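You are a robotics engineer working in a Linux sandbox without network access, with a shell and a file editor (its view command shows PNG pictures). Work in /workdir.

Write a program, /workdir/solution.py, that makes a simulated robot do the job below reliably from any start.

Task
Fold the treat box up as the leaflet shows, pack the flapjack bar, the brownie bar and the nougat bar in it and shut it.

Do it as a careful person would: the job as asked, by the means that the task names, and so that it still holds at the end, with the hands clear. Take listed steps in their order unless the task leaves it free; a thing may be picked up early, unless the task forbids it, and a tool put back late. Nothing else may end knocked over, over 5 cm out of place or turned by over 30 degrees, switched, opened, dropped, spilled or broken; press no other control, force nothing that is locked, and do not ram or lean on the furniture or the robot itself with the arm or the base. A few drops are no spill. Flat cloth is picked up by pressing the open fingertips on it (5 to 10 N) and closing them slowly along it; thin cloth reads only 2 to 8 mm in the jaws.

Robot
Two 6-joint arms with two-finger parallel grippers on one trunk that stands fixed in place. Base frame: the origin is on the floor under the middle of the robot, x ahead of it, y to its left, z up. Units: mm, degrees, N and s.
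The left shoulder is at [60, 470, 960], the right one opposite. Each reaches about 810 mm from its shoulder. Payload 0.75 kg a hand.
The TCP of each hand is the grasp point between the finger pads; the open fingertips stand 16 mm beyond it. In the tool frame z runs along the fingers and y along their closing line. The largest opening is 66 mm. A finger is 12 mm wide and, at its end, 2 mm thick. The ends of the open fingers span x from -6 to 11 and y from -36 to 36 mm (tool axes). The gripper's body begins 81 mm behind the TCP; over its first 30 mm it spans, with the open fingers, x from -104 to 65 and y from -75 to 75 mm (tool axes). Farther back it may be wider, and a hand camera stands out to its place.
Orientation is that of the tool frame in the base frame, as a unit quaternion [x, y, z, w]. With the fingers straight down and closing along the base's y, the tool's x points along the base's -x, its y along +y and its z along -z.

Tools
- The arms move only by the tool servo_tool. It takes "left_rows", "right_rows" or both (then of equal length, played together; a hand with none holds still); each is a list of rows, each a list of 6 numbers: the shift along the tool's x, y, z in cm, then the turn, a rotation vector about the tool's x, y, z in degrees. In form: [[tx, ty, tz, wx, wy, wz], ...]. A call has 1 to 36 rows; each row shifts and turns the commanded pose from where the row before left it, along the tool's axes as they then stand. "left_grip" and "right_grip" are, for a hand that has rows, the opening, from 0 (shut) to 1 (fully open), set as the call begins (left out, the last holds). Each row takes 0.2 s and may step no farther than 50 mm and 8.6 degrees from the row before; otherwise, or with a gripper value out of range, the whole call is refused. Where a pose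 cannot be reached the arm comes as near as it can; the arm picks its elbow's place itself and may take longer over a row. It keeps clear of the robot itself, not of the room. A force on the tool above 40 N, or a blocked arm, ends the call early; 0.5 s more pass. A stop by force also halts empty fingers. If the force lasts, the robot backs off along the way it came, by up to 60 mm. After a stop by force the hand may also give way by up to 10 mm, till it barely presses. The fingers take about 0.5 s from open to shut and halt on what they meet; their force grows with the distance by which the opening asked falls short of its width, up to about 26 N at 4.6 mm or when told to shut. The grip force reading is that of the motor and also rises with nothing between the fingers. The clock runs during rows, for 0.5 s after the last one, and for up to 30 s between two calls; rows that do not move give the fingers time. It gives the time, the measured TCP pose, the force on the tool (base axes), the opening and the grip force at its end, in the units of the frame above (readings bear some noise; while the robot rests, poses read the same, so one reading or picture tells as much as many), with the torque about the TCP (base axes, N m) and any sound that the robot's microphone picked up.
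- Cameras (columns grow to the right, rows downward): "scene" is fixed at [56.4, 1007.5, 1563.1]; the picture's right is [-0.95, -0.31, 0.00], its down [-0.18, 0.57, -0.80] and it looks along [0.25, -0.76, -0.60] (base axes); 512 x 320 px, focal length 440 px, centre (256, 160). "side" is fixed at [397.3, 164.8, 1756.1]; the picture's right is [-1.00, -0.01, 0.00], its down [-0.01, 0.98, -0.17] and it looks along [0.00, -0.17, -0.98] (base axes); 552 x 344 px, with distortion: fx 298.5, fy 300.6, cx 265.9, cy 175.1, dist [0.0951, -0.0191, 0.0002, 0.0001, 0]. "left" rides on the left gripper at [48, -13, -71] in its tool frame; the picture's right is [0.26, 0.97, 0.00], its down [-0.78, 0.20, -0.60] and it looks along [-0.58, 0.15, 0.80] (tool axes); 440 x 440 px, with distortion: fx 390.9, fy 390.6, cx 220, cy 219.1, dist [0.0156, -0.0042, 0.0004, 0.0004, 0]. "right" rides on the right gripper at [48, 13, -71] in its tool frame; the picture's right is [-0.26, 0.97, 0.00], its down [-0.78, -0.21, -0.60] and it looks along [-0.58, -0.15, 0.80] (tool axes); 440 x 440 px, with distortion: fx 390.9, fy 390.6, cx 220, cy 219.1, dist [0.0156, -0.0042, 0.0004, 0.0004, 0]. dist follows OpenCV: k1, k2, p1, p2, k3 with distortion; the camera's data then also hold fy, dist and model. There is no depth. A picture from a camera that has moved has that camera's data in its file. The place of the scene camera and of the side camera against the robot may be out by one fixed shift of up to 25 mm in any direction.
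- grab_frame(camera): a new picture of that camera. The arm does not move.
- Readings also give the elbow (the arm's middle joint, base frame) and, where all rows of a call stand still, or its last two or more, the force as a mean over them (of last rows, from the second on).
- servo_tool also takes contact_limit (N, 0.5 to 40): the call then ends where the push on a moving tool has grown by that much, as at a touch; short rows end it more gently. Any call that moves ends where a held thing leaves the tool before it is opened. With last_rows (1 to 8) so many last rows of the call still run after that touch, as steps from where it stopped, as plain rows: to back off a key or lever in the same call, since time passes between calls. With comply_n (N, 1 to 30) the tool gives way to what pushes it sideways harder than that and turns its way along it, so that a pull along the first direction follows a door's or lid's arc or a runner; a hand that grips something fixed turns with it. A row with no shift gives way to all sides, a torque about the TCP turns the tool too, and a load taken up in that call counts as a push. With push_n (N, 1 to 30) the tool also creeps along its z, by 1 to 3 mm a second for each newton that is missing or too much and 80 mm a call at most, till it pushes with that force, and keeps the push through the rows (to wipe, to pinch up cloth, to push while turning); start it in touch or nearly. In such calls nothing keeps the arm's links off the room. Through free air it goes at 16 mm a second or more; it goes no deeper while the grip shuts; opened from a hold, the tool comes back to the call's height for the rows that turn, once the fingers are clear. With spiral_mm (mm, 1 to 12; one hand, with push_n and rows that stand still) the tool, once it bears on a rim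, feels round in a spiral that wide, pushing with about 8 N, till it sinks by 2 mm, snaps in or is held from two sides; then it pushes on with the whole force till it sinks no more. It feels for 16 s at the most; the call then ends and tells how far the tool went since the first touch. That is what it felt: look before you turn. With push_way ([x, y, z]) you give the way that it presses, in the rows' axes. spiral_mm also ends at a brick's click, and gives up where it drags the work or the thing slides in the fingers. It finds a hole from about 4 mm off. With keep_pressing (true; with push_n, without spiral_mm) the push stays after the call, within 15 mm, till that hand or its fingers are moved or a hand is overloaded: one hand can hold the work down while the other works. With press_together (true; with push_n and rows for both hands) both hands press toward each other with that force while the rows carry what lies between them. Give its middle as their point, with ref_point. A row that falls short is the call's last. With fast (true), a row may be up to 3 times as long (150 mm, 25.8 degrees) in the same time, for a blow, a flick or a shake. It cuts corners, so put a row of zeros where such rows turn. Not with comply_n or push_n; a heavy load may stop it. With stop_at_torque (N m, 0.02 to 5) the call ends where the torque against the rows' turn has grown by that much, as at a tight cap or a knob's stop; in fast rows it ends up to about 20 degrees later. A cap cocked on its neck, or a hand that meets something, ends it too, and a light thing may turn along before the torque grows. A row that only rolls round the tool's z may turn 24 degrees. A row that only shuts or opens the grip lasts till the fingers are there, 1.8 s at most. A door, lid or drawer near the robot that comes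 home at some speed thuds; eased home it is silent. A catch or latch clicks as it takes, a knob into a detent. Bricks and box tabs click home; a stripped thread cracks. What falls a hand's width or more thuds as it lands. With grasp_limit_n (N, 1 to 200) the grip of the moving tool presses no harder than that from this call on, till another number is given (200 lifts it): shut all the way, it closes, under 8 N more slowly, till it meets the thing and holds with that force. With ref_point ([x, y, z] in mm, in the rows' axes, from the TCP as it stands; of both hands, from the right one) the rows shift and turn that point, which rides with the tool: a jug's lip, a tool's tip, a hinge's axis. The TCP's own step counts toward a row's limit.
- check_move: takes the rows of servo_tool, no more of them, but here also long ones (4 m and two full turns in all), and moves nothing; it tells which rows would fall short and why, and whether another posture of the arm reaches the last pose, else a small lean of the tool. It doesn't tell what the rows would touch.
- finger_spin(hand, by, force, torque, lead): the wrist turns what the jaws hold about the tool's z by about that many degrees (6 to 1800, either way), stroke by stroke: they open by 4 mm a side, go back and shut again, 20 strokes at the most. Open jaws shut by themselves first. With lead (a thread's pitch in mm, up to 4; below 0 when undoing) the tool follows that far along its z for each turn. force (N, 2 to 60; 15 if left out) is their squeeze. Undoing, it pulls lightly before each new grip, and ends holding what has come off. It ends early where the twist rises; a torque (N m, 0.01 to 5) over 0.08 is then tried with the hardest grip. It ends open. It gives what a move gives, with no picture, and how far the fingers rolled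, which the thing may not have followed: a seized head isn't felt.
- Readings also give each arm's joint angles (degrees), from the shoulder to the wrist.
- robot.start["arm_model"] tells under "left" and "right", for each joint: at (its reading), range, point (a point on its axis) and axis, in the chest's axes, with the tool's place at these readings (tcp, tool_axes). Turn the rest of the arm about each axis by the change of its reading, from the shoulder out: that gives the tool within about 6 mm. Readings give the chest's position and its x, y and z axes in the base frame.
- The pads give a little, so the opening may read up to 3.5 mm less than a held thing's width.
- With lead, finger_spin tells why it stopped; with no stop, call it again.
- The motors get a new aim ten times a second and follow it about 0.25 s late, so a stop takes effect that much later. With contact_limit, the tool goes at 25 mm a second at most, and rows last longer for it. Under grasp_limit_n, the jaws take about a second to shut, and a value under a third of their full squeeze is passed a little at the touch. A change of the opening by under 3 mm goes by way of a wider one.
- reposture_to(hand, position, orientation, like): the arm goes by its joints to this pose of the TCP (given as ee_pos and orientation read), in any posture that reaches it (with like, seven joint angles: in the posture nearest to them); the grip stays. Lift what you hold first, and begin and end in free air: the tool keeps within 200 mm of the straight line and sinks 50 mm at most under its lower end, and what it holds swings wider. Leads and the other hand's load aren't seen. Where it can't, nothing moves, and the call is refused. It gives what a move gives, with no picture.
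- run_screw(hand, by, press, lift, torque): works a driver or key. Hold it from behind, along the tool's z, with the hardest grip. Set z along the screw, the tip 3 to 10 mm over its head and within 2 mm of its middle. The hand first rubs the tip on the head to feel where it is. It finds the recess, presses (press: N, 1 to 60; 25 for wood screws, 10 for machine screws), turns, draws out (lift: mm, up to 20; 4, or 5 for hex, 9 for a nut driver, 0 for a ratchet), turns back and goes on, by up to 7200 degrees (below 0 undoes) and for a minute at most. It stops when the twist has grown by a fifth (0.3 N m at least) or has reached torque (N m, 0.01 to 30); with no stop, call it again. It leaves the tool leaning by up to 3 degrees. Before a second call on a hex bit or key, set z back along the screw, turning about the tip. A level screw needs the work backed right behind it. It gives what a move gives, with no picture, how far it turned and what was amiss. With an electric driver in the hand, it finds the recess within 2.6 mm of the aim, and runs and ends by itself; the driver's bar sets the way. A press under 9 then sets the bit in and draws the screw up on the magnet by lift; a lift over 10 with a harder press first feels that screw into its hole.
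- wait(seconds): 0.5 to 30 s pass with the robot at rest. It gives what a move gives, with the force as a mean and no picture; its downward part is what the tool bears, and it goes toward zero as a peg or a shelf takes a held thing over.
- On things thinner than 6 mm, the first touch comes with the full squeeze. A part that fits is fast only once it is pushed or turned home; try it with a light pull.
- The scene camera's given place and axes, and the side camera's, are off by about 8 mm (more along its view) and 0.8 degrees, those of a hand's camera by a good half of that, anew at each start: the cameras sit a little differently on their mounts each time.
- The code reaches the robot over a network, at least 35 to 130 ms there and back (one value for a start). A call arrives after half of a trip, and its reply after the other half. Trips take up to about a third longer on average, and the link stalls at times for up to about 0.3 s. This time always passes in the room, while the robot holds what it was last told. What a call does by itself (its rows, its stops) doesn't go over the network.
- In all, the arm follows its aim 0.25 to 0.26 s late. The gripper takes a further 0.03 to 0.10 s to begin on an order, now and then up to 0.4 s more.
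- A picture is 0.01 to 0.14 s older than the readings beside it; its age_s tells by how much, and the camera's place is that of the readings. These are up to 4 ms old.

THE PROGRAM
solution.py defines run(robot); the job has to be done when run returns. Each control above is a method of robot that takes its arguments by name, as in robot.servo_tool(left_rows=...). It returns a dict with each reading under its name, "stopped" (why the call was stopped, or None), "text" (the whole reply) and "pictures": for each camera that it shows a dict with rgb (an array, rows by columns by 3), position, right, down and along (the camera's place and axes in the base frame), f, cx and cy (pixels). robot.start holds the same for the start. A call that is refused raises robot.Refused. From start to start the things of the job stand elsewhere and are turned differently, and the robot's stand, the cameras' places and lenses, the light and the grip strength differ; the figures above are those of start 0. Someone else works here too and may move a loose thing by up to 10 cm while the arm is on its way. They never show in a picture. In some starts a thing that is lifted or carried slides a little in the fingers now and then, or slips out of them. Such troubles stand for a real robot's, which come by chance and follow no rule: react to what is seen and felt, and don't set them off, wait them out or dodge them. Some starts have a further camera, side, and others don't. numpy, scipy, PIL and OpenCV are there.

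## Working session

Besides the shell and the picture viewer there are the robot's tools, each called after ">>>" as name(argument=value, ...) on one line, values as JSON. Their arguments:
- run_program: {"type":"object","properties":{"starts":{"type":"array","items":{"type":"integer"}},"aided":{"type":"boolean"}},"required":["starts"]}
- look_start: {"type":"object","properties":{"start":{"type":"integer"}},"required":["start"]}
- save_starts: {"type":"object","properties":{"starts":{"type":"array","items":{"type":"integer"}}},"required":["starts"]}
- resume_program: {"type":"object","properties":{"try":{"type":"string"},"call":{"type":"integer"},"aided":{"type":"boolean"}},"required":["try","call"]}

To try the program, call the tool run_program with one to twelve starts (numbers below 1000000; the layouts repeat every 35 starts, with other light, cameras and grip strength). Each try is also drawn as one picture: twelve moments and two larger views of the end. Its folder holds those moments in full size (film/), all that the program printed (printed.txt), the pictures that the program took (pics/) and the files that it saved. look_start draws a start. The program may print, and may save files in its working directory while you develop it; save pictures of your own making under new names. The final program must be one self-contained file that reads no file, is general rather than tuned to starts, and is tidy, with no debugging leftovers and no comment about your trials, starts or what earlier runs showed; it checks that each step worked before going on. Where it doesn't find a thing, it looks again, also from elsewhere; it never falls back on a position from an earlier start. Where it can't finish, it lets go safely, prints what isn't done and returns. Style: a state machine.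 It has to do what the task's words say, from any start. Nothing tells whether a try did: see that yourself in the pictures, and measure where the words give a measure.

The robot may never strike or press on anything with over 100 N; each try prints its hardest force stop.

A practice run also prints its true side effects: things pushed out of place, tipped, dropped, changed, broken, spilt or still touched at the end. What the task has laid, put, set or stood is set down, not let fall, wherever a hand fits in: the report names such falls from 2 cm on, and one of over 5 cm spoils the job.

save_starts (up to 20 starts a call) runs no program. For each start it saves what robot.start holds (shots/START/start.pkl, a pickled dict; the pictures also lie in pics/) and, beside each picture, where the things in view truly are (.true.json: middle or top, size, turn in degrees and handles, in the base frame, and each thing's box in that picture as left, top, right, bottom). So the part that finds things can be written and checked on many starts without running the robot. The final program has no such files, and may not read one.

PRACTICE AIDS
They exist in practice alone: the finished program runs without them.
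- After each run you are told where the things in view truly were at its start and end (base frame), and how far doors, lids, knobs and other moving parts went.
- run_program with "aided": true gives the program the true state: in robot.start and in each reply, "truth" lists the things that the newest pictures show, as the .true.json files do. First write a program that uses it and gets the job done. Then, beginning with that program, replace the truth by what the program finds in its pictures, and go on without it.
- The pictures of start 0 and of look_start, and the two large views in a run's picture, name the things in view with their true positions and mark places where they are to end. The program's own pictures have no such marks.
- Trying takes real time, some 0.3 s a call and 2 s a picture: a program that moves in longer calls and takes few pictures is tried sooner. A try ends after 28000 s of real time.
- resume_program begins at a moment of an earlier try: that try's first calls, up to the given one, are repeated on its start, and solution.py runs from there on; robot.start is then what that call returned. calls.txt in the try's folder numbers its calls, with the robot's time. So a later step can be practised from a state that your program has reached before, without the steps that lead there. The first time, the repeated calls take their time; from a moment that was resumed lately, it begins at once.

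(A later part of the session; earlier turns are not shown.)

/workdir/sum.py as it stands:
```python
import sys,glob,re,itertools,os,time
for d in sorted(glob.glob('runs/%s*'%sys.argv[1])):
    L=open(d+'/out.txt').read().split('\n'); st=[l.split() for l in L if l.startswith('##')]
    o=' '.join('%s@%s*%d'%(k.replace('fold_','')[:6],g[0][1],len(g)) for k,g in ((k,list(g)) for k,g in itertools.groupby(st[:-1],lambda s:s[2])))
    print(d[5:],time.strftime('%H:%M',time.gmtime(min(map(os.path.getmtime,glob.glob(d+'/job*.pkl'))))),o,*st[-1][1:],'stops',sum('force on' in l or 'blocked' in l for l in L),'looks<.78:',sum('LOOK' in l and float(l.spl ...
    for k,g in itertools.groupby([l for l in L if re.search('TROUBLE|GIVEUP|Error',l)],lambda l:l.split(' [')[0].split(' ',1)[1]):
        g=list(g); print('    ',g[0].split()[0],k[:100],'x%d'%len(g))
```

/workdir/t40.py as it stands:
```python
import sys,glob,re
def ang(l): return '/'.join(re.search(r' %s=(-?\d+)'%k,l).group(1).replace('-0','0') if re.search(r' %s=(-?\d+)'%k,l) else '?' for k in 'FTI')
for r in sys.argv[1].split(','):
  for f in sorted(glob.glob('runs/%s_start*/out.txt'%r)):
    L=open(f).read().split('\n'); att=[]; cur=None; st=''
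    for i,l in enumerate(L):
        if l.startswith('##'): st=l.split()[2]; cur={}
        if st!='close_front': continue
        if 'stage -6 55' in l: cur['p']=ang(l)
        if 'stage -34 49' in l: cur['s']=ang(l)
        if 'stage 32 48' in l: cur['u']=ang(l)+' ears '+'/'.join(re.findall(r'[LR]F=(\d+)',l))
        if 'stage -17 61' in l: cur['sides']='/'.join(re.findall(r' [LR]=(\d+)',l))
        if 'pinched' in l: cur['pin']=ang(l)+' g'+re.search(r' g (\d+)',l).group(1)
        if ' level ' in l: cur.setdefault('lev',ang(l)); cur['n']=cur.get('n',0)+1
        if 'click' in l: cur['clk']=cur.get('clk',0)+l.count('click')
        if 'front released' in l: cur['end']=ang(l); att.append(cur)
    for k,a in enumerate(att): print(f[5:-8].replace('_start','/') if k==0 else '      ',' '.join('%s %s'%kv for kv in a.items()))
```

```bash
cd /workdir; python3 sum.py 075; python3 t40.py 075; grep -H -i "CRASH\|Giving" runs/075_*/printed.txt runs/075_*/out.txt | head; grep -H -i "pressed" runs/075_*/out.txt | head -60
```

```text
075_start104 00:39 survey@0*1 find_b@71*1 clear_@81*3 sides@115*14 ears@395*5 square@462*3 close_@499*5 press_@686*1 lid_ed@691*16 back@1002*3 pack_b@1034*5 shut_b@1121*2 END 1153 done real 2044 cpu 52 stops 0 looks<.78: 0
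075_start115 00:39 survey@0*1 find_b@71*1 clear_@81*3 sides@116*13 ears@384*6 square@467*3 close_@505*2 press_@563*1 lid_ed@568*10 back@762*4 pack_b@824*6 shut_b@946*3 END 1002 done real 1815 cpu 56 stops 0 looks<.78: 7
075_start79 00:39 survey@0*1 find_b@70*1 clear_@87*2 sides@103*14 ears@408*6 square@491*2 close_@511*3 press_@581*1 lid_ed@586*10 back@774*3 pack_b@808*5 shut_b@896*3 END 951 done real 1706 cpu 50 stops 1 looks<.78: 1
075_start81 00:39 survey@0*1 find_b@73*1 clear_@84*3 sides@118*14 ears@387*5 square@453*3 close_@492*2 press_@544*1 lid_ed@549*11 back@769*3 pack_b@803*4 shut_b@872*3 END 914 done real 1679 cpu 44 stops 1 looks<.78: 0
075_start82 00:39 survey@0*1 find_b@71*1 clear_@82*5 sides@152*13 ears@415*5 square@480*3 close_@520*2 press_@573*1 lid_ed@578*10 back@779*3 pack_b@811*4 shut_b@883*2 END 925 done real 1653 cpu 51 stops 0 looks<.78: 5
075_start83 00:38 survey@0*1 find_b@71*1 clear_@81*3 sides@117*13 ears@389*5 square@456*3 close_@495*3 press_@566*1 lid_ed@571*10 back@758*3 pack_b@792*4 shut_b@868*3 END 910 done real 1757 cpu 44 stops 0 looks<.78: 0
075_start84 00:38 survey@0*1 find_b@72*1 clear_@82*2 sides@98*15 ears@412*5 square@479*3 close_@515*2 press_@571*1 lid_ed@576*15 back@859*4 pack_b@911*4 shut_b@985*2 END 1027 done real 1857 cpu 49 stops 0 looks<.78: 3
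075_start85 00:39 survey@0*1 find_b@70*1 clear_@80*3 sides@114*13 ears@377*5 square@445*3 close_@482*2 press_@532*1 lid_ed@537*11 back@756*4 pack_b@805*4 shut_b@874*3 END 929 done real 1722 cpu 48 stops 0 looks<.78: 2
075_start86 00:38 survey@0*1 find_b@69*1 clear_@79*2 sides@95*16 ears@418*5 square@486*4 close_@545*2 press_@593*1 lid_ed@598*15 back@900*3 pack_b@934*4 shut_b@1001*3 END 1043 done real 1899 cpu 48 stops 1 looks<.78: 0
075_start87 00:39 survey@0*1 find_b@72*1 clear_@82*4 sides@139*12 ears@371*5 square@442*3 close_@480*4 press_@621*1 lid_ed@627*11 back@836*4 pack_b@888*4 shut_b@954*3 END 1009 done real 1837 cpu 52 stops 2 looks<.78: 2
075_start88 00:38 survey@0*1 find_b@71*1 clear_@82*4 sides@134*13 ears@397*5 square@465*3 close_@503*2 press_@567*1 lid_ed@572*11 back@785*3 pack_b@821*5 shut_b@924*2 END 956 done real 1745 cpu 44 stops 0 looks<.78: 0
075_start89 00:39 survey@0*1 find_b@71*1 clear_@81*2 sides@98*11 ears@319*5 square@387*3 close_@421*2 press_@472*1 lid_ed@478*10 back@673*3 pack_b@707*5 shut_b@794*2 END 826 done real 1526 cpu 40 stops 0 looks<.78: 0
075/104 p 0/0/0 s 0/0/0 sides 88/86 u 0/0/0 ears 84/88 pin 0/0/0 g0 lev 0/0/0 n 1 end 0/0/0
       p 0/-1/0 s 0/-1/0 sides 88/86 u 0/-1/0 ears 84/88 pin 0/-1/0 g0 lev 0/-1/0 n 1 end 0/0/0
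       p 1/0/-1 s 1/0/-1 sides 88/86 u 1/0/-1 ears 84/88 pin 1/0/-1 g0 lev 1/0/-1 n 1 end 1/0/-1
       p 6/42/15 s 32/70/9 sides 87/86 u 91/83/12 ears 96/96 pin 89/98/60 g20 lev 89/96/63 n 2 clk 2 end 90/80/99
075/115 p 8/41/13 s 30/71/9 sides 88/86 u 89/86/9 ears 90/94 pin 89/98/61 g21 lev 89/95/64 n 3 clk 2 end 90/81/98
075/79 p 3/46/15 s 32/70/9 sides 83/87 u 90/88/10 ears 94/93 pin 89/98/61 g20 lev 89/96/64 n 2 clk 2 end 90/81/98
075/81 p 6/38/14 s 25/77/9 sides 86/86 u 91/87/9 ears 96/95 pin 89/98/61 g21 lev 89/96/64 n 2 clk 2 end 90/80/99
075/82 p 3/47/15 s 32/71/8 sides 85/86 u 91/82/12 ears 98/98 pin 89/98/60 g20 lev 89/97/62 n 2 clk 2 end 90/81/98
075/83 p 5/42/15 s 30/70/9 sides 87/88 u 90/87/9 ears 94/90 pin 90/98/58 g21 lev 89/97/61 n 3 clk 2 end 90/80/99
075/84 p 6/43/15 s 36/66/8 sides 89/88 u 90/90/10 ears 90/90 pin 90/98/59 g21 lev 89/96/63 n 3 clk 2 end 90/80/99
075/85 p 4/45/14 s 31/70/9 sides 87/90 u 91/90/9 ears 94/91 pin 90/98/58 g21 lev 89/97/61 n 2 clk 2 end 90/81/98
075/86 p 5/39/15 s 32/68/12 sides 85/87 u 91/80/14 ears 97/96 pin 89/97/62 g21 lev 89/93/66 n 2 clk 2 end 90/80/99
075/87 p 0/0/0 s 0/0/0 sides 86/86 u 0/0/0 ears 84/88 pin 0/0/0 g0 lev 0/0/0 n 1 end 0/0/0
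       p 0/0/0 s 0/0/0 sides 86/86 u 0/0/0 ears 84/88 pin 0/0/0 g0 lev 0/0/0 n 1 end 0/0/0
       p 5/39/15 s 26/73/10 sides 86/86 u 89/88/10 ears 95/93 pin 89/97/61 g20 lev 89/96/64 n 2 clk 2 end 90/79/100
075/88 p 7/41/14 s 32/66/8 sides 86/86 u 91/81/10 ears 97/97 pin 89/98/61 g20 lev 89/96/63 n 6 clk 2 end 90/79/100
075/89 p 5/44/14 s 31/72/9 sides 86/86 u 91/84/10 ears 96/96 pin 89/97/61 g21 lev 89/95/65 n 2 clk 2 end 90/81/98
runs/075_start104/out.txt:1143 pressed 48.3 e [ 2.8  1.6 -3.1] g 51.6/5 F [-4  5 21] [411, 19] 1 B=89 lid=93 LW=99 RW=94 flap=87
runs/075_start115/out.txt:969 pressed 48.1 e [ 1.4  2.  -3.2] g 51.2/8 F [-2  3 21] [403, 23] 0 B=89 lid=94 LW=95 RW=95 flap=86
runs/075_start115/out.txt:987 pressed 45.8 e [-2.5 -2.  -3.2] g 0.0/25 F [-1 -3  9] [403, 23] 0 B=88 lid=95 LW=95 RW=95 flap=85
runs/075_start79/out.txt:918 pressed 48.2 e [ 2.2  1.4 -3.3] g 51.6/5 F [-3  2 21] [407, 7] 1 B=90 lid=92 LW=94 RW=95 flap=88
runs/075_start79/out.txt:936 pressed 46.6 e [-1.6 -0.7 -2.4] g 0.0/24 F [ 1  0 12] [407, 5] 1 B=88 lid=95 LW=94 RW=95 flap=85
runs/075_start81/out.txt:894 pressed 48.4 e [ 2.1  1.5 -3. ] g 51.6/6 F [-3  3 20] [410, 19] 1 B=89 lid=93 RW=97 flap=87
runs/075_start81/out.txt:907 pressed 46.5 e [-0.5 -1.  -2.5] g 0.0/25 F [ 1  2 10] [410, 19] 1 lid=95 LW=93 RW=97 flap=85
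runs/075_start82/out.txt:905 pressed 49.3 e [ 3.3  2.6 -2. ] g 51.0/8 F [-4  4 21] [398, 31] -1 B=89 lid=93 RW=94 flap=87
runs/075_start83/out.txt:890 pressed 48.1 e [ 1.2  2.8 -3.3] g 51.7/5 F [-4  3 21] [402, 15] 1 B=90 lid=92 RW=95 flap=88
runs/075_start83/out.txt:903 pressed 46.2 e [-2.3 -1.2 -2.8] g 0.0/20 F [-2 -2  9] [402, 14] 1 lid=95 LW=96 RW=95 flap=85
runs/075_start84/out.txt:1007 pressed 46.9 e [ 0.8  2.8 -4.8] g 52.5/6 F [-2  2 19] [415, 13] 1 B=89 lid=93 RW=94 flap=87
runs/075_start85/out.txt:896 pressed 48.7 e [ 1.2  1.5 -2.7] g 51.5/5 F [-5  4 20] [409, 27] 0 B=90 lid=92 RW=94 flap=88
runs/075_start85/out.txt:914 pressed 47.4 e [-1.2 -0.  -1.6] g 0.0/26 F [ 1  2 12] [409, 26] 0 lid=95 LW=97 RW=94 flap=85
runs/075_start86/out.txt:1023 pressed 48.3 e [ 1.1  2.  -3.2] g 51.6/6 F [-2  2 20] [411, 8] 0 B=89 lid=93 RW=99 flap=86
runs/075_start86/out.txt:1036 pressed 46.1 e [-0.6 -0.2 -2.9] g 0.0/24 F [-3 -3 10] [411, 8] 0 lid=95 LW=92 RW=99 flap=85
runs/075_start87/out.txt:976 pressed 48.7 e [ 1.9  1.8 -3. ] g 52.0/6 F [-1  1 22] [388, 15] 1 B=90 lid=92 RW=94 flap=87
runs/075_start87/out.txt:994 pressed 46.6 e [-2.8  1.3 -2.4] g 0.0/23 F [-1 -2 10] [388, 15] 1 lid=95 LW=92 RW=94 flap=85
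runs/075_start88/out.txt:946 pressed 48.2 e [ 3.6  3.1 -3.4] g 52.3/5 F [-4  4 22] [409, 12] 4 B=90 lid=92 LW=95 RW=96 flap=88
runs/075_start89/out.txt:816 pressed 48.4 e [ 3.2  2.1 -3. ] g 51.2/6 F [-3  4 22] [404, 3] 0 B=89 lid=93 LW=92 RW=93 flap=87
```

```bash
cd /workdir; cat src/job.py
```

```text
from worktop import *

# ---------------------------------------------------------------- the job

ANY_ANGLE = range(-12, 125, 4)
SIDES = ('right side', 'left side')
EARS = ('left back ear', 'right back ear', 'left front ear', 'right front ear')
NEAR_STAND = 290.0          # at a crease nearer than this, the robot's stand may be in the hand's way
FRONT_AND_SIDES = [dict.fromkeys(FRONT, (0, 25, 55, 90))] + [{name: range(55, 101, 5)} for name in SIDES]
BACK = {'back wall': range(0, 91, 6), 'lid': (0,)}
LID = {**BACK, 'lid': range(0, 91, 10)}


class GiveUp(Exception):
    """A step has been tried too often."""


class Job:
    """The state machine. Each state checks what is done, does one piece of work and names the next state."""

    STATES = ('survey', 'find_bars', 'clear_table', 'fold_sides', 'fold_ears', 'square_sides',
              'close_front', 'press_front', 'fold_lid_edges', 'fold_back', 'pack_bars', 'shut_box', 'done')

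    def __init__(self, robot):
        self.box, self.bars = Box(), the_bars()
        self.rig = Rig(robot, self.box, self.bars)
        self.eyes, self.worktop = Eyes(self.rig), None
        self.state, self.interrupted = 'survey', None
        self.tries, self.full_strokes = Counter(), Counter()
        self.lid_home = False
        self.loose = []     # groups of creases that have been worked since the last look

    def run(self):
        while self.state != 'done':
            self.rig.note(('state', self))
            try:
                self.state = getattr(self, self.state)()
            except (Trouble, self.rig.robot.Refused) as trouble:
                print('In %s: %s.' % (self.state, trouble))
                self.rig.note('TROUBLE %s' % trouble)
                self.state, self.interrupted = 'recover', self.interrupted or self.state
            except GiveUp as reason:
                undone = self.STATES[self.STATES.index(self.interrupted or self.state):-1]
                print('Giving up on %s. Not done: %s.' % (reason, ', '.join(undone).replace('_', ' ')))
                self.rig.note('GIVEUP %s' % reason)
                self.state = 'done'
        self.rig.withdraw()

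    # ---- shared by the states

    def attempt(self, what, most):
        self.tries[what] += 1
        if self.tries[what] > most:
            raise GiveUp(what)

    def look(self, arm, along, across=0.0):
        """Find the box anew, from over a spot on it and farther out. Gives the hand's picture.

        Where a view leaves doubt, it looks from elsewhere and searches wider.
        """
        box, best, most, view = self.box, None, 0.55, None
        for hand, distance, spans in ((arm, 370, (48, 48, 9)), (self.rig.other(arm), 440, (132, 132, 30)), (arm, 480, (132, 132, 30))):
            pictures = [self.eyes.look_at(hand, apply(box.pose, [across, along, 0]), distance + box.height_of('lid', 297) / 2, -across / 220),
                        self.eyes.from_scene()]
            seen = track_box(pictures, box, self.loose, spans)
            shown, due = agreement(pictures, seen)
            self.rig.note(('look', self, hand, pictures, seen, shown, due))
            if shown / due > most:
                best, most, view = seen, shown / due, pictures[0]
            if most > 0.78:
                break
            along, across = 40, 0
        if best is None:
            raise Trouble('the box is not seen where it was')
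        box.place, box.angles, self.loose = best.place, best.angles, []
        return view

    def misplaced(self, within=22.0):
        """Tells whether the box had strayed from its place; if so it is slid back."""
        lack = self.worktop.place - self.box.place
        if np.hypot(*lack[:2]) < within and abs(wrap(lack[2])) < within / 3:
            return False
        self.attempt('sliding the box to its place', 25)
        drag_box(self.rig, self.box, self.worktop.place)
        self.look(self.rig.left, 40)
        return True

    def stroke(self, name, top, spots):
        """One stroke at a crease that lies on the table, and a look at what it did. Tells whether it ran to its end."""
        hinge, angle = self.box.hinge(name), self.box.angles[name]
        crease = choose_crease(self.rig, hinge, panel_length(name), spots, 15 if angle < SLIDING else 30, (0, 25, 50),
                               as_balls(self.box.raised_points()))
        self.rig.note('== %s %s %s %s %s' % (name, crease.arm.name, crease.along, crease.side, crease.tilts))
        self.rig.park(self.rig.other(crease.arm))
        whole = fold_stroke(self.rig, crease, angle, top)
        self.look(crease.arm, 0.9 * PANELS[name].hinge[1, 3], 0.7 * PANELS[name].hinge[0, 3])
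        return whole

    def fold_on(self, name, least, top, spots):
        """Tells whether a panel was short of its least angle; if so it gets a stroke, to the top where it is steep enough.

        A low panel's angle is hard to see: one that stays low is taken as flat, which suits any low angle.
        """
        angle = self.box.angles[name]
        if angle > least - 2 * (self.full_strokes[name] + max(self.tries[name] - 7, 0)):
            return False
        if not self.misplaced(10 if self.box.hinge(name)[0, 3] < NEAR_STAND else 22):
            self.attempt(name, 12)
            if angle < (22 if self.tries[name] > 2 else 0):
                self.box.angles[name] = 0.0
            self.loose = [{name: ANY_ANGLE}] + [{ear: range(-24, 9, 8)} for ear in carried_by(name)[1:]]
            if self.stroke(name, top + 4 * self.full_strokes[name], spots) and angle >= SLIDING:
                self.full_strokes[name] += 1
        return True

    def locate(self, bar):
        """Find a bar anew: with the fixed cameras, else from the right hand."""
        if not bar.find_in(self.eyes.from_afar()):
            targets = [] if bar.place is None else [bar.place[:2]]
            if not any(bar.find_in([self.eyes.look_at(self.rig.right, np.r_[target, TABLE], 430)])
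                       for target in targets + [(400, -170), (560, -150), self.box.place[:2]]):
                raise Trouble('the %s is not to be seen' % bar.name)
        self.rig.note(('bar', bar, 'located'))

    def move_bar(self, bar, ends, slants):
        self.attempt('moving the ' + bar.name, 12)
        self.rig.park(self.rig.left)
        poses = hover_over(self.rig, self.eyes, bar, ends, slants)
        if poses is None or not carry_bar(self.rig, self.eyes, bar, poses):
            self.rig.park(self.rig.right)
            self.locate(bar)
        self.rig.note(('bar', bar, 'moved'))

    def set_aside(self, bars):
        """Move one of some bars to a free place within easy reach. One that cannot be gripped is drawn nearer."""
        bar, places = self.worktop.clearing_move(bars)
        for place in places:
            ends = grips_at(self.rig, bar, place)
            if plan_carry(self.rig, bar, ends, SLANTED if self.tries['moving the ' + bar.name] % 3 < 2 else SQUARE):
                return self.move_bar(bar, ends, SLANTED)
        self.attempt('moving the ' + bar.name, 12)
        self.rig.park(self.rig.left)
        draw_nearer(self.rig, bar)
        self.rig.park(self.rig.right)
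        return self.locate(bar)

    def check_tray(self):
        """See where in the box the bars lie."""
        view = self.look(self.rig.right, 30)
        for bar in self.bars:
            if bar.floor and not bar.fit_to(view, self.box):
                self.rig.park(*self.rig.arms)
                self.locate(bar)
            bar.floor and self.rig.note(('bar', bar, 'moved'))

    def is_packed(self, bar):
        x, y, _ = apply(inverse(self.box.pose), bar.points).T
        return abs(x).max() < 84 and -60 < y.min() and y.max() < 82

    # ---- the states

    def recover(self):
        self.attempt('the job after many troubles', 14)
        self.rig.withdraw()
        if self.worktop:
            self.look(self.rig.left, 40)
        state, self.interrupted = self.interrupted, None
        return state

    def survey(self):
        """Find the flat blank, and by it learn how the arms and the cameras truly stand."""
        self.attempt('finding the blank', 4)
        self.rig.park(*self.rig.arms)
        if not self.eyes.find_blank(self.box):
            raise Trouble('the blank is not to be seen')
        self.eyes.place_fixed_cameras(self.box)
        if not self.eyes.calibrate(self.box):
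            raise Trouble('the views of the blank disagree')
        self.rig.note(('calibrated',))
        return 'find_bars'

    def find_bars(self):
        pictures = self.eyes.place_fixed_cameras(self.box)
        for bar in self.bars:
            self.locate(bar)
        middle = np.mean([bar.place[:2] for bar in self.bars], 0)
        self.worktop = Worktop(self.rig, pictures + [self.eyes.look_at(self.rig.right, np.r_[middle - 30, TABLE], 450)])
        self.rig.note('corner %s place %s' % (self.worktop.corner, self.worktop.place))
        return 'clear_table'

    def clear_table(self):
        """Get the bars out of the blank's way, and slide it to where both hands reach it."""
        in_the_way = [bar for bar in self.bars if self.worktop.room_beside_blank(bar.points).min()
                      < IN_THE_WAY - 5 * min(self.tries['moving the ' + bar.name], 1.5)]
        if in_the_way:
            self.set_aside(in_the_way)
        return 'clear_table' if in_the_way or self.misplaced() else 'fold_sides'

    def fold_sides(self):
        return 'fold_sides' if any(self.fold_on(name, 88, 146, (0, 60, -60)) for name in SIDES) else 'fold_ears'

    def fold_ears(self):
        for name in EARS:
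            if self.box.angles[name] < 72:
                if not self.misplaced():
                    self.attempt(name, 4)
                    side = PANELS[name].parent
                    self.loose = [{name: ANY_ANGLE}, {side: self.box.angles[side] + np.arange(-15, 6, 5)}]
                    self.rig.park(*self.rig.arms)
                    fold_ear(self.rig, self.box, name, 151 + 6 * ('back' in name) + 6 * (self.tries[name] > 1))
                    self.look(*((self.rig.left, 30) if 'back' in name else (self.rig.right, -30)))
                return 'fold_ears'
        return 'square_sides'

    def square_sides(self):
        """Folding the ears lets the sides sag outward: push them upright again."""
        for name in SIDES:
            what = 'squaring the ' + name
            if self.box.angles[name] < 84 - 3 * self.tries[what]:
                if not self.misplaced():
                    self.attempt(what, 4)
                    self.loose = [{name: ANY_ANGLE}] + [{ear: range(60, 111, 10)} for ear in carried_by(name)[1:]]
                    self.stroke(name, 85 + 10 * self.tries[what], (0, 30, -30))
                return 'square_sides'
        return 'close_front'

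    def close_front(self):
        """Roll the front wall over the ears till its tabs click."""
        bend = sum(self.box.angles[name] for name in FRONT)
        if self.box.angles['front wall'] > 78 and (bend > 245 or self.rig.clicks >= 2):
            return 'press_front'
        if self.misplaced(15):
            return 'close_front'
        self.attempt('the front wall', 12)
        self.loose = FRONT_AND_SIDES
        self.rig.park(self.rig.right)
        roll_front(self.rig, self.box, bool(self.box.height_of('inner wall', -187) < 9 + 7 * (self.tries['the front wall'] % 3 == 1)))
        self.look(self.rig.right, -40)
        return 'close_front'

    def press_front(self):
        """Press the tabs right home. A wall that stays up through three presses holds, heard or not."""
        self.attempt('pressing the front wall', 6)
        bear_on_front(self.rig, self.box)
        let_go(self.rig, self.rig.right)
        if self.rig.clicks < 2 and self.tries['pressing the front wall'] < 4:
            self.loose = FRONT_AND_SIDES
            self.look(self.rig.right, -40)
            return 'close_front'
        self.box.angles.update(dict.fromkeys(FRONT + SIDES + EARS, 89.0))
        self.worktop.place[1] -= 45
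        return 'fold_lid_edges'

    def fold_lid_edges(self):
        """The wings have to slip in by themselves; the flap is left short, so that its spring holds the lid shut."""
        edges = (('right lid wing', 91, 158, (0, 30)), ('left lid wing', 91, 158, (0,)), ('lid flap', 56, 106, (0, 50, -50)))
        return 'fold_lid_edges' if any(self.fold_on(*edge) for edge in edges) else 'fold_back'

    def fold_back(self):
        """Stand the back wall up. It springs back to a lean that leaves the tray open."""
        if self.tries['raising the back wall'] and self.box.height_of('lid', 297) > 110:
            return 'pack_bars'
        if self.box.height_of('lid', 297) > 60:
            self.attempt('raising the back wall', 5)
            self.loose = [BACK]
            raise_back(self.rig, self.box)
        elif self.misplaced(15):
            return 'fold_back'
        else:
            self.attempt('lifting the lid', 5)
            self.loose = [BACK]
            self.rig.park(self.rig.left)
            lift_lid(self.rig, self.box)
        self.rig.park(self.rig.left)
        self.look(self.rig.right, 90)
        return 'fold_back'

    def pack_bars(self):
        for bar in self.bars:
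            if not self.is_packed(bar):
                slot = np.r_[apply(self.box.pose, [bar.slot, 8, 0])[:2], self.box.place[2] + 90]
                ends = grips_at(self.rig, bar, slot, CARD, [(-bar.slot / 10, 0)])
                if plan_carry(self.rig, bar, ends, SQUARE):
                    self.move_bar(bar, ends, SQUARE)
                else:
                    self.set_aside([bar])
                self.check_tray()
                return 'pack_bars'
        return 'shut_box'

    def shut_box(self):
        """The lid is shut when the fingers have pressed it home and it is then seen to stay down."""
        down = self.box.height_of('lid', 297) < 90 and self.box.angles['lid'] > 60
        if down and self.lid_home:
            return 'done'
        self.attempt('shutting the lid', 6)
        self.loose = [LID]
        self.lid_home = (press_lid if down else shut_lid)(self.rig, self.box)
        self.rig.park(self.rig.left)
        self.look(self.rig.right, 30)
        return 'shut_box'


def run(robot):
    Job(robot).run()
```

```bash
cd /workdir; cat src/front.py; cat src/fold.py
```

```text
from ears import *

# ---------------------------------------------------------------- the front wall
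# Stages of the inner fingertip: mm inward of the front crease, lean, gap, height; then N inward and N down.

PRISE = [(-44, -4, 66, 1.6, 0, 6), (-35, -4, 66, 1.6, 14, 6), (-35, -4, 66, 15, 17, 0), (-31, -4, 66, 27, 15, 2),
         (-26, -4, 66, 38, 13, 4), (-16, -4, 66, 49, 9, 6), (-6, -4, 66, 55, 6, 7)]
SCOOP = [(-112, -38, 0, 2, 0, 0), (-99, -38, 0, 3, 4, 0), (-92, -38, 0, 16, 6, -2), (-83, -36, 0, 27, 6, -1),
         (-71, -33, 0, 33, 4, 0), (-53, -30, 0, 31, 4, -2), (-45, -33, 0, 40, 4, -2), (-34, -36, 0, 49, 4, -1)]
BEHIND = [(-62, -50, 48, 57, 0, 0), (-45, -50, 48, 57, 0, 0), (-30, -50, 48, 58, 0, 0)]
RAISE = [(-17, -50, 48, 61, 1, 0), (-5, -50, 48, 64, 2, 0), (7, -50, 48, 66, 3, 0), (17, -50, 48, 66, 4, 0), (24, -50, 48, 66, 5, 0),
         (28, -50, 48, 63, 5, 1)]
BEND = [(30, -46, 45, 56, 4, 4), (32, -41, 45, 48, 3, 7), (31, -35, 41, 40, 2, 7), (29, -28, 36, 31, 2, 6), (26, -18, 30, 22, 2, 5)]
PINCH = (10, 0, 12, 12)
PINCHED = 11.5              # mm of opening under which the two walls lie together


def rocked(hinge, T, angle):
    pivot = hinge @ frame([6, 0, 14])
    return pivot @ frame(R=rot_y(angle)) @ inverse(pivot) @ T


def roll_front(rig, box, flat):
    """Sweep the front wall up and its inner wall over the ears, then pinch the two till the tabs click.

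    An edge that lies flat is first prised up. The box may slide a little under the holding hand; the working hand follows it.
    """
    arm, hinge = rig.right, box.hinge('front wall')
    stages, ways = (flat * PRISE + SCOOP if box.angles['front wall'] < 32 else BEHIND) + RAISE + BEND, []
    for side, tilt in product((1, -1), (0, 10, -10, 18, -18, 26, -26)):
        crease = Crease(arm, hinge, 0, 0, side, (tilt, tilt))
        poses = [crease.pose(*stage[:4]) for stage in stages + [PINCH]]
        ways.append(((tilt / 25) ** 2, poses + [rocked(hinge, poses[-1], 8)]))
    poses, hold = choose_pair(rig, box, arm, ways, [(x, y) for y in (35, 50, 62) for x in (0, -30, 30)], NOTHING)
    hold_down(rig, rig.left, hold, (0, 0, -28))
    held_at = apply(rig.left.pose, TIP)
    rig.travel(arm, lifted(poses[0], 15) @ frame([0, 0, -20]), stages[0][2])
    for T, stage in zip(poses, stages):
        if flat and stage == SCOOP[0]:
            rig.wait(SET_TIME)
            rig.work(arm, frame(hinge[:3, :3] @ (-24, 0, 7)) @ arm.goal, step=6)
            rig.move(arm, lifted(T, 40), gap=0)
            rig.expect(arm)
            rig.note('prised', arm)
        slid = frame(np.clip(apply(rig.left.pose, TIP) - held_at, -10, 10) * [1, 1, 0])
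        rig.work(arm, slid @ T, step=5, gap=stage[2], force=hinge[:3, :3] @ (stage[4], 0, -stage[5]))
        if stage in RAISE + BEND:
            arm.trim = np.clip(arm.trim + 0.6 * (apply(arm.goal, TIP) - apply(arm.pose, TIP)), -5, 5)
        rig.note('stage %d %d %s' % (stage[0], stage[3], arm.trim[1:]), arm)
    arm.trim, upright = np.zeros(3), slid @ poses[-2]
    rig.work(arm, upright, turn=4, gap=0, grasp_limit_n=10, force=hinge[:3, :3] @ (2, 0, -4), still=2)
    rig.note('pinched', arm)
    if arm.gap < 36:
        seat_tabs(rig, slid @ hinge, upright)
    rig.move(arm, gap=30 if arm.gap < PINCHED else FULL_GAP, grasp_limit_n=200, still=2)
    rig.move(arm, lifted(arm.goal, 60))
    let_go(rig, rig.left)
    rig.note('front released', arm)


def seat_tabs(rig, hinge, upright):
    """Rocking the pinch outward lifts the tabs over the floor; rocking it inward drives them into their slots."""
    arm = rig.right
    most = max([8] + [angle for angle in (10, 12) if arm.joints_for(rocked(hinge, upright, angle)) is not None])
    outward, level, inward = [rocked(hinge, upright, angle) for angle in (-14, 3, most)]
    for _ in range(8):
        rig.work(arm, arm.goal, gap=0, grasp_limit_n=200, still=3)
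        rig.work(arm, level, turn=3)
        rig.note('level', arm)
        if arm.gap > PINCHED:
            rig.work(arm, outward, turn=2, still=2)
        elif arm.gap > 2 * CARD:
            rig.work(arm, inward, turn=1.5, force=(0, 0, -14), still=2)
            rig.note('inward', arm)
            rig.work(arm, arm.goal, arm.goal, arm.goal, level, turn=3, gap=0, grasp_limit_n=7, force=(0, 0, -6))
        if rig.clicks >= 2 or arm.gap < 2 * CARD:
            return


def easiest_run(rig, arm, hinge, stages):
    """The poses for a run of stages (mm inward of a crease, height, lean, gap)."""
    creases = [Crease(arm, hinge, 0, 0, side, (tilt, tilt)) for side in (1, -1) for tilt in (0, 12, -12, 25, -25)]
    return rig.easiest(arm, [((crease.tilts[0] / 30) ** 2, [crease.pose(inward, lean, gap, height) for inward, height, lean, gap in stages])
                             for crease in creases])


def bear_on_front(rig, box, later=()):
    """Press on top of the front wall with the underside of the right hand's shut fingers.

    Gives the poses for some later places of the fingertips (mm inward of the front crease, height).
    """
    arm = rig.right
    bearing, *poses = easiest_run(rig, arm, box.hinge('front wall'), [(*spot, -58, 0) for spot in [(16, 47), *later]])
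    rig.travel(arm, lifted(bearing, 20), 0)
    rig.move(arm, bearing, step=5)
    rig.move(arm, force=(0, 0, -22))
    rig.move(arm, force=arm.firm, still=2)
    rig.note('borne', arm)
    return poses
from eyes import *

# ---------------------------------------------------------------- folding a crease with one hand

LEVEL = -2.5                # the lean with one fingertip on the card and the other on the table
MOST_LEAN = 50.0
FLAT = 6.0
SLIDING = 40.0              # a panel this steep to the closing line slides along the finger
SET_TIME = 5.0


def springs_back_to(angle):
    return 0.62 * (angle - 8.7)


class Crease:
    """A hand astride a crease that lies on the table.

    One fingertip (the anchor) presses on the card beside the crease. The other takes the panel
    along as the hand leans over the anchor and closes.
    """

    def __init__(self, arm, hinge, length, along, side, tilts, most_lean=MOST_LEAN):
        self.arm, self.length, self.side, self.tilts, self.along, self.most_lean = arm, length, side, tilts, along, most_lean
        self.hinge = hinge @ frame([0, along, 0])

    def pose(self, anchor, lean, gap, height=0.0):
        tilt = np.interp(lean, [10, self.most_lean], self.tilts)
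        R = rot_y(lean) @ rot_x(tilt) @ hand_axes([0, 0, -1], [self.side, 0, 0])
        return self.hinge @ tip_pose([anchor, 0, CARD / 2 + height], R, self.side, gap)

    def anchor_now(self):
        return apply(inverse(self.hinge) @ self.arm.pose, TIP + [0, self.side * self.arm.gap / 2, 0])

    def lean_now(self):
        across = self.side * (inverse(self.hinge) @ self.arm.pose)[:3, 1]
        return np.degrees(np.arctan2(-across[2], across[0]))

    def seen_from_anchor(self, anchor, lean, angle):
        """For points on the panel's outer face: how far across the jaws and how far up the fingers they lie."""
        face = np.c_[-np.linspace(0, self.length, 50), np.zeros(50), np.full(50, -CARD / 2)] @ rot_y(angle).T
        local = (face - [anchor, 0, CARD / 2 + 2.5 * np.sin(np.radians(max(lean, 0)))]) @ rot_y(lean)
        return -local[:, 0], local[:, 2]

    def gap_for(self, anchor, lean, angle):
        across, depth = self.seen_from_anchor(anchor, lean, angle)
        return (across - 0.096 * depth)[depth >= min(0, depth.max())].max()

    def lean_for(self, anchor, angle, depth):
        """The lean at which the panel's edge lies so far up the fingers."""
        across, height = [v[-1] for v in self.seen_from_anchor(anchor, 0, angle)]
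        return np.degrees(np.arccos(np.clip(depth / np.hypot(across, height), -1, 1)) - np.arctan2(across, height))


def choose_crease(rig, hinge, length, spots, anchor, leans, obstacles=NOTHING):
    """The arm, the spot along the hinge and the tilt of the hand that suit best."""
    tilts = (0, 10, -10, 20, -20, 30, -30)
    options = sorted(product(tilts, tilts, spots, rig.arms, (1, -1)), key=lambda o: o[0] ** 2 + (o[1] - o[0]) ** 2)
    best, least = None, np.inf
    for first, last, along, arm, side in options:
        cost = (first ** 2 + (last - first) ** 2) / 600
        if cost >= least:
            break
        crease = Crease(arm, hinge, length, along, side, (first, last), leans[-1])
        poses = [crease.pose(anchor, lean, 60 - 0.8 * lean) for lean in leans]
        cost += rig.strain(arm, [lifted(poses[0], CRUISE - TABLE)] + poses, obstacles)
        if cost < least:
            cost += abs(arm.joints_for(poses[0])[5]) / 2000 + abs(along) / 2000
        if cost < least:
            best, least = crease, cost
    if best is None:
        raise Trouble('no hand can get astride the crease')
    return best


def plan_stroke(crease, angle, top):
    """Where the anchor goes, and the stages (panel's angle, lean, gap) of a stroke."""
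    anchor = min(FULL_GAP - 4.5 - crease.length * np.cos(np.radians(min(angle, 90))), 38)
    least = LEVEL if angle < FLAT else 0.0
    depth = min(crease.seen_from_anchor(anchor, least, angle)[1][-1], max(crease.length - 0.7 * anchor - 5, 10))
    lean = least if angle < SLIDING else np.clip(crease.lean_for(anchor, angle, depth + 3), 0, angle - SLIDING)
    while lean > 1 and crease.gap_for(anchor, lean, angle) > FULL_GAP - 5:
        lean -= 1
    stages = [(angle, lean, crease.gap_for(anchor, lean, angle))]
    if angle < SLIDING:
        depth = crease.seen_from_anchor(anchor, lean, angle)[1][-1]
        while lean < (32 if least < 0 else crease.most_lean - 3) and angle < min(top - 17, 100):
            angle += 4.0
            lean = max(lean, crease.lean_for(anchor, angle, depth))
            stages.append((angle, lean, crease.gap_for(anchor, lean, angle)))
    else:
        for angle in np.linspace(angle, top, int((top - angle) / 11) + 2)[1:]:
            most = min(lean + 16, crease.most_lean, max(angle - SLIDING - 15, lean))
            lean = np.clip(crease.lean_for(anchor, angle, depth), lean, most)
            stages.append((angle, lean, crease.gap_for(anchor, lean, angle)))
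    return anchor, stages


def fold_stroke(rig, crease, angle, top):
    """Fold a panel on from the angle it has, and hold it there so that the crease sets.

    A low panel's edge is wedged against the finger, so a light squeeze takes it along as far as the hand
    leans. A steep one slides along the finger and follows the closing jaws up to the top.
    Tells whether the stroke ran to its end.
    """
    arm = crease.arm
    anchor, stages = plan_stroke(crease, angle, top)
    _, lean, snug = stages[0]
    wide = min(snug + 9, FULL_GAP)
    begin = crease.pose(anchor - 1, lean, wide)
    rig.travel(arm, begin @ frame([0, 0, -12 - crease.length * np.sin(np.radians(min(angle, 90)))]), wide)
    rig.settle(arm)
    going = rig.move(arm, begin, step=10) and rig.move(arm, crease.pose(anchor, lean, wide), force=crease.hinge[:3, :3] @ (3, 0, -24))
    rig.note(('stage', crease, angle, lean, wide), arm)
    going = going and rig.move(arm, force=arm.firm) and rig.move(arm, force=arm.firm)
    passed = stages[:1]
    rig.note(('stage', crease, angle, lean, wide), arm)
    if angle < SLIDING:
        shut = stages[-1][2] - 10
        going = going and rig.move(arm, crease.pose(anchor, lean, snug - 1), force=arm.force, gap=shut, grasp_limit_n=9, still=4)
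        rig.note('shut %.1f lean %.1f' % (snug, crease.lean_now()), arm)
        easing = [(angle, lean + by, snug) for by in (0, 0, 0.3, 0.7, 1.4)]
        poses = [crease.pose(anchor, lean, gap - 2) for _, lean, gap in easing + stages[1:]]
        half, push = len(easing) + len(stages) // 2, arm.firm
        for part, share in ((poses[:half], 1.0), (poses[half:], 0.8)):
            going = going and rig.move(arm, arm.goal, *part, force=share * push, turn=4, gap=shut,
                                       grasp_limit_n=np.interp(angle, (FLAT, 20), (13, 9)))
        passed = stages[::-5][::-1]
    else:
        for reached, lean, gap in stages[1:]:
            if going:
                going = rig.work(arm, crease.pose(anchor, lean, gap), force=arm.firm, gap=gap, turn=4, grasp_limit_n=200)
                passed.append((reached, lean, gap))
                rig.note(('stage', crease, reached, lean, gap), arm)
    rig.note('top %.0f %.0f %.1f' % passed[-1], arm)
    if going:
        rig.wait(SET_TIME)
        rig.note('held', arm)
        rig.move(arm, force=(0, 0, -8))
    for reached, lean, gap in passed[-2::-1 - (angle >= SLIDING)] or passed:
        gap = min(gap + 8, FULL_GAP)
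        rig.move(arm, crease.pose(anchor, lean, gap), force=(0, 0, -5), gap=gap, turn=7, grasp_limit_n=200)
        if reached < springs_back_to(passed[-1][0]):
            break
    rig.move(arm, arm.goal, arm.goal @ frame([0, 0, -50]))
    rig.note('released', arm)
    return going
```

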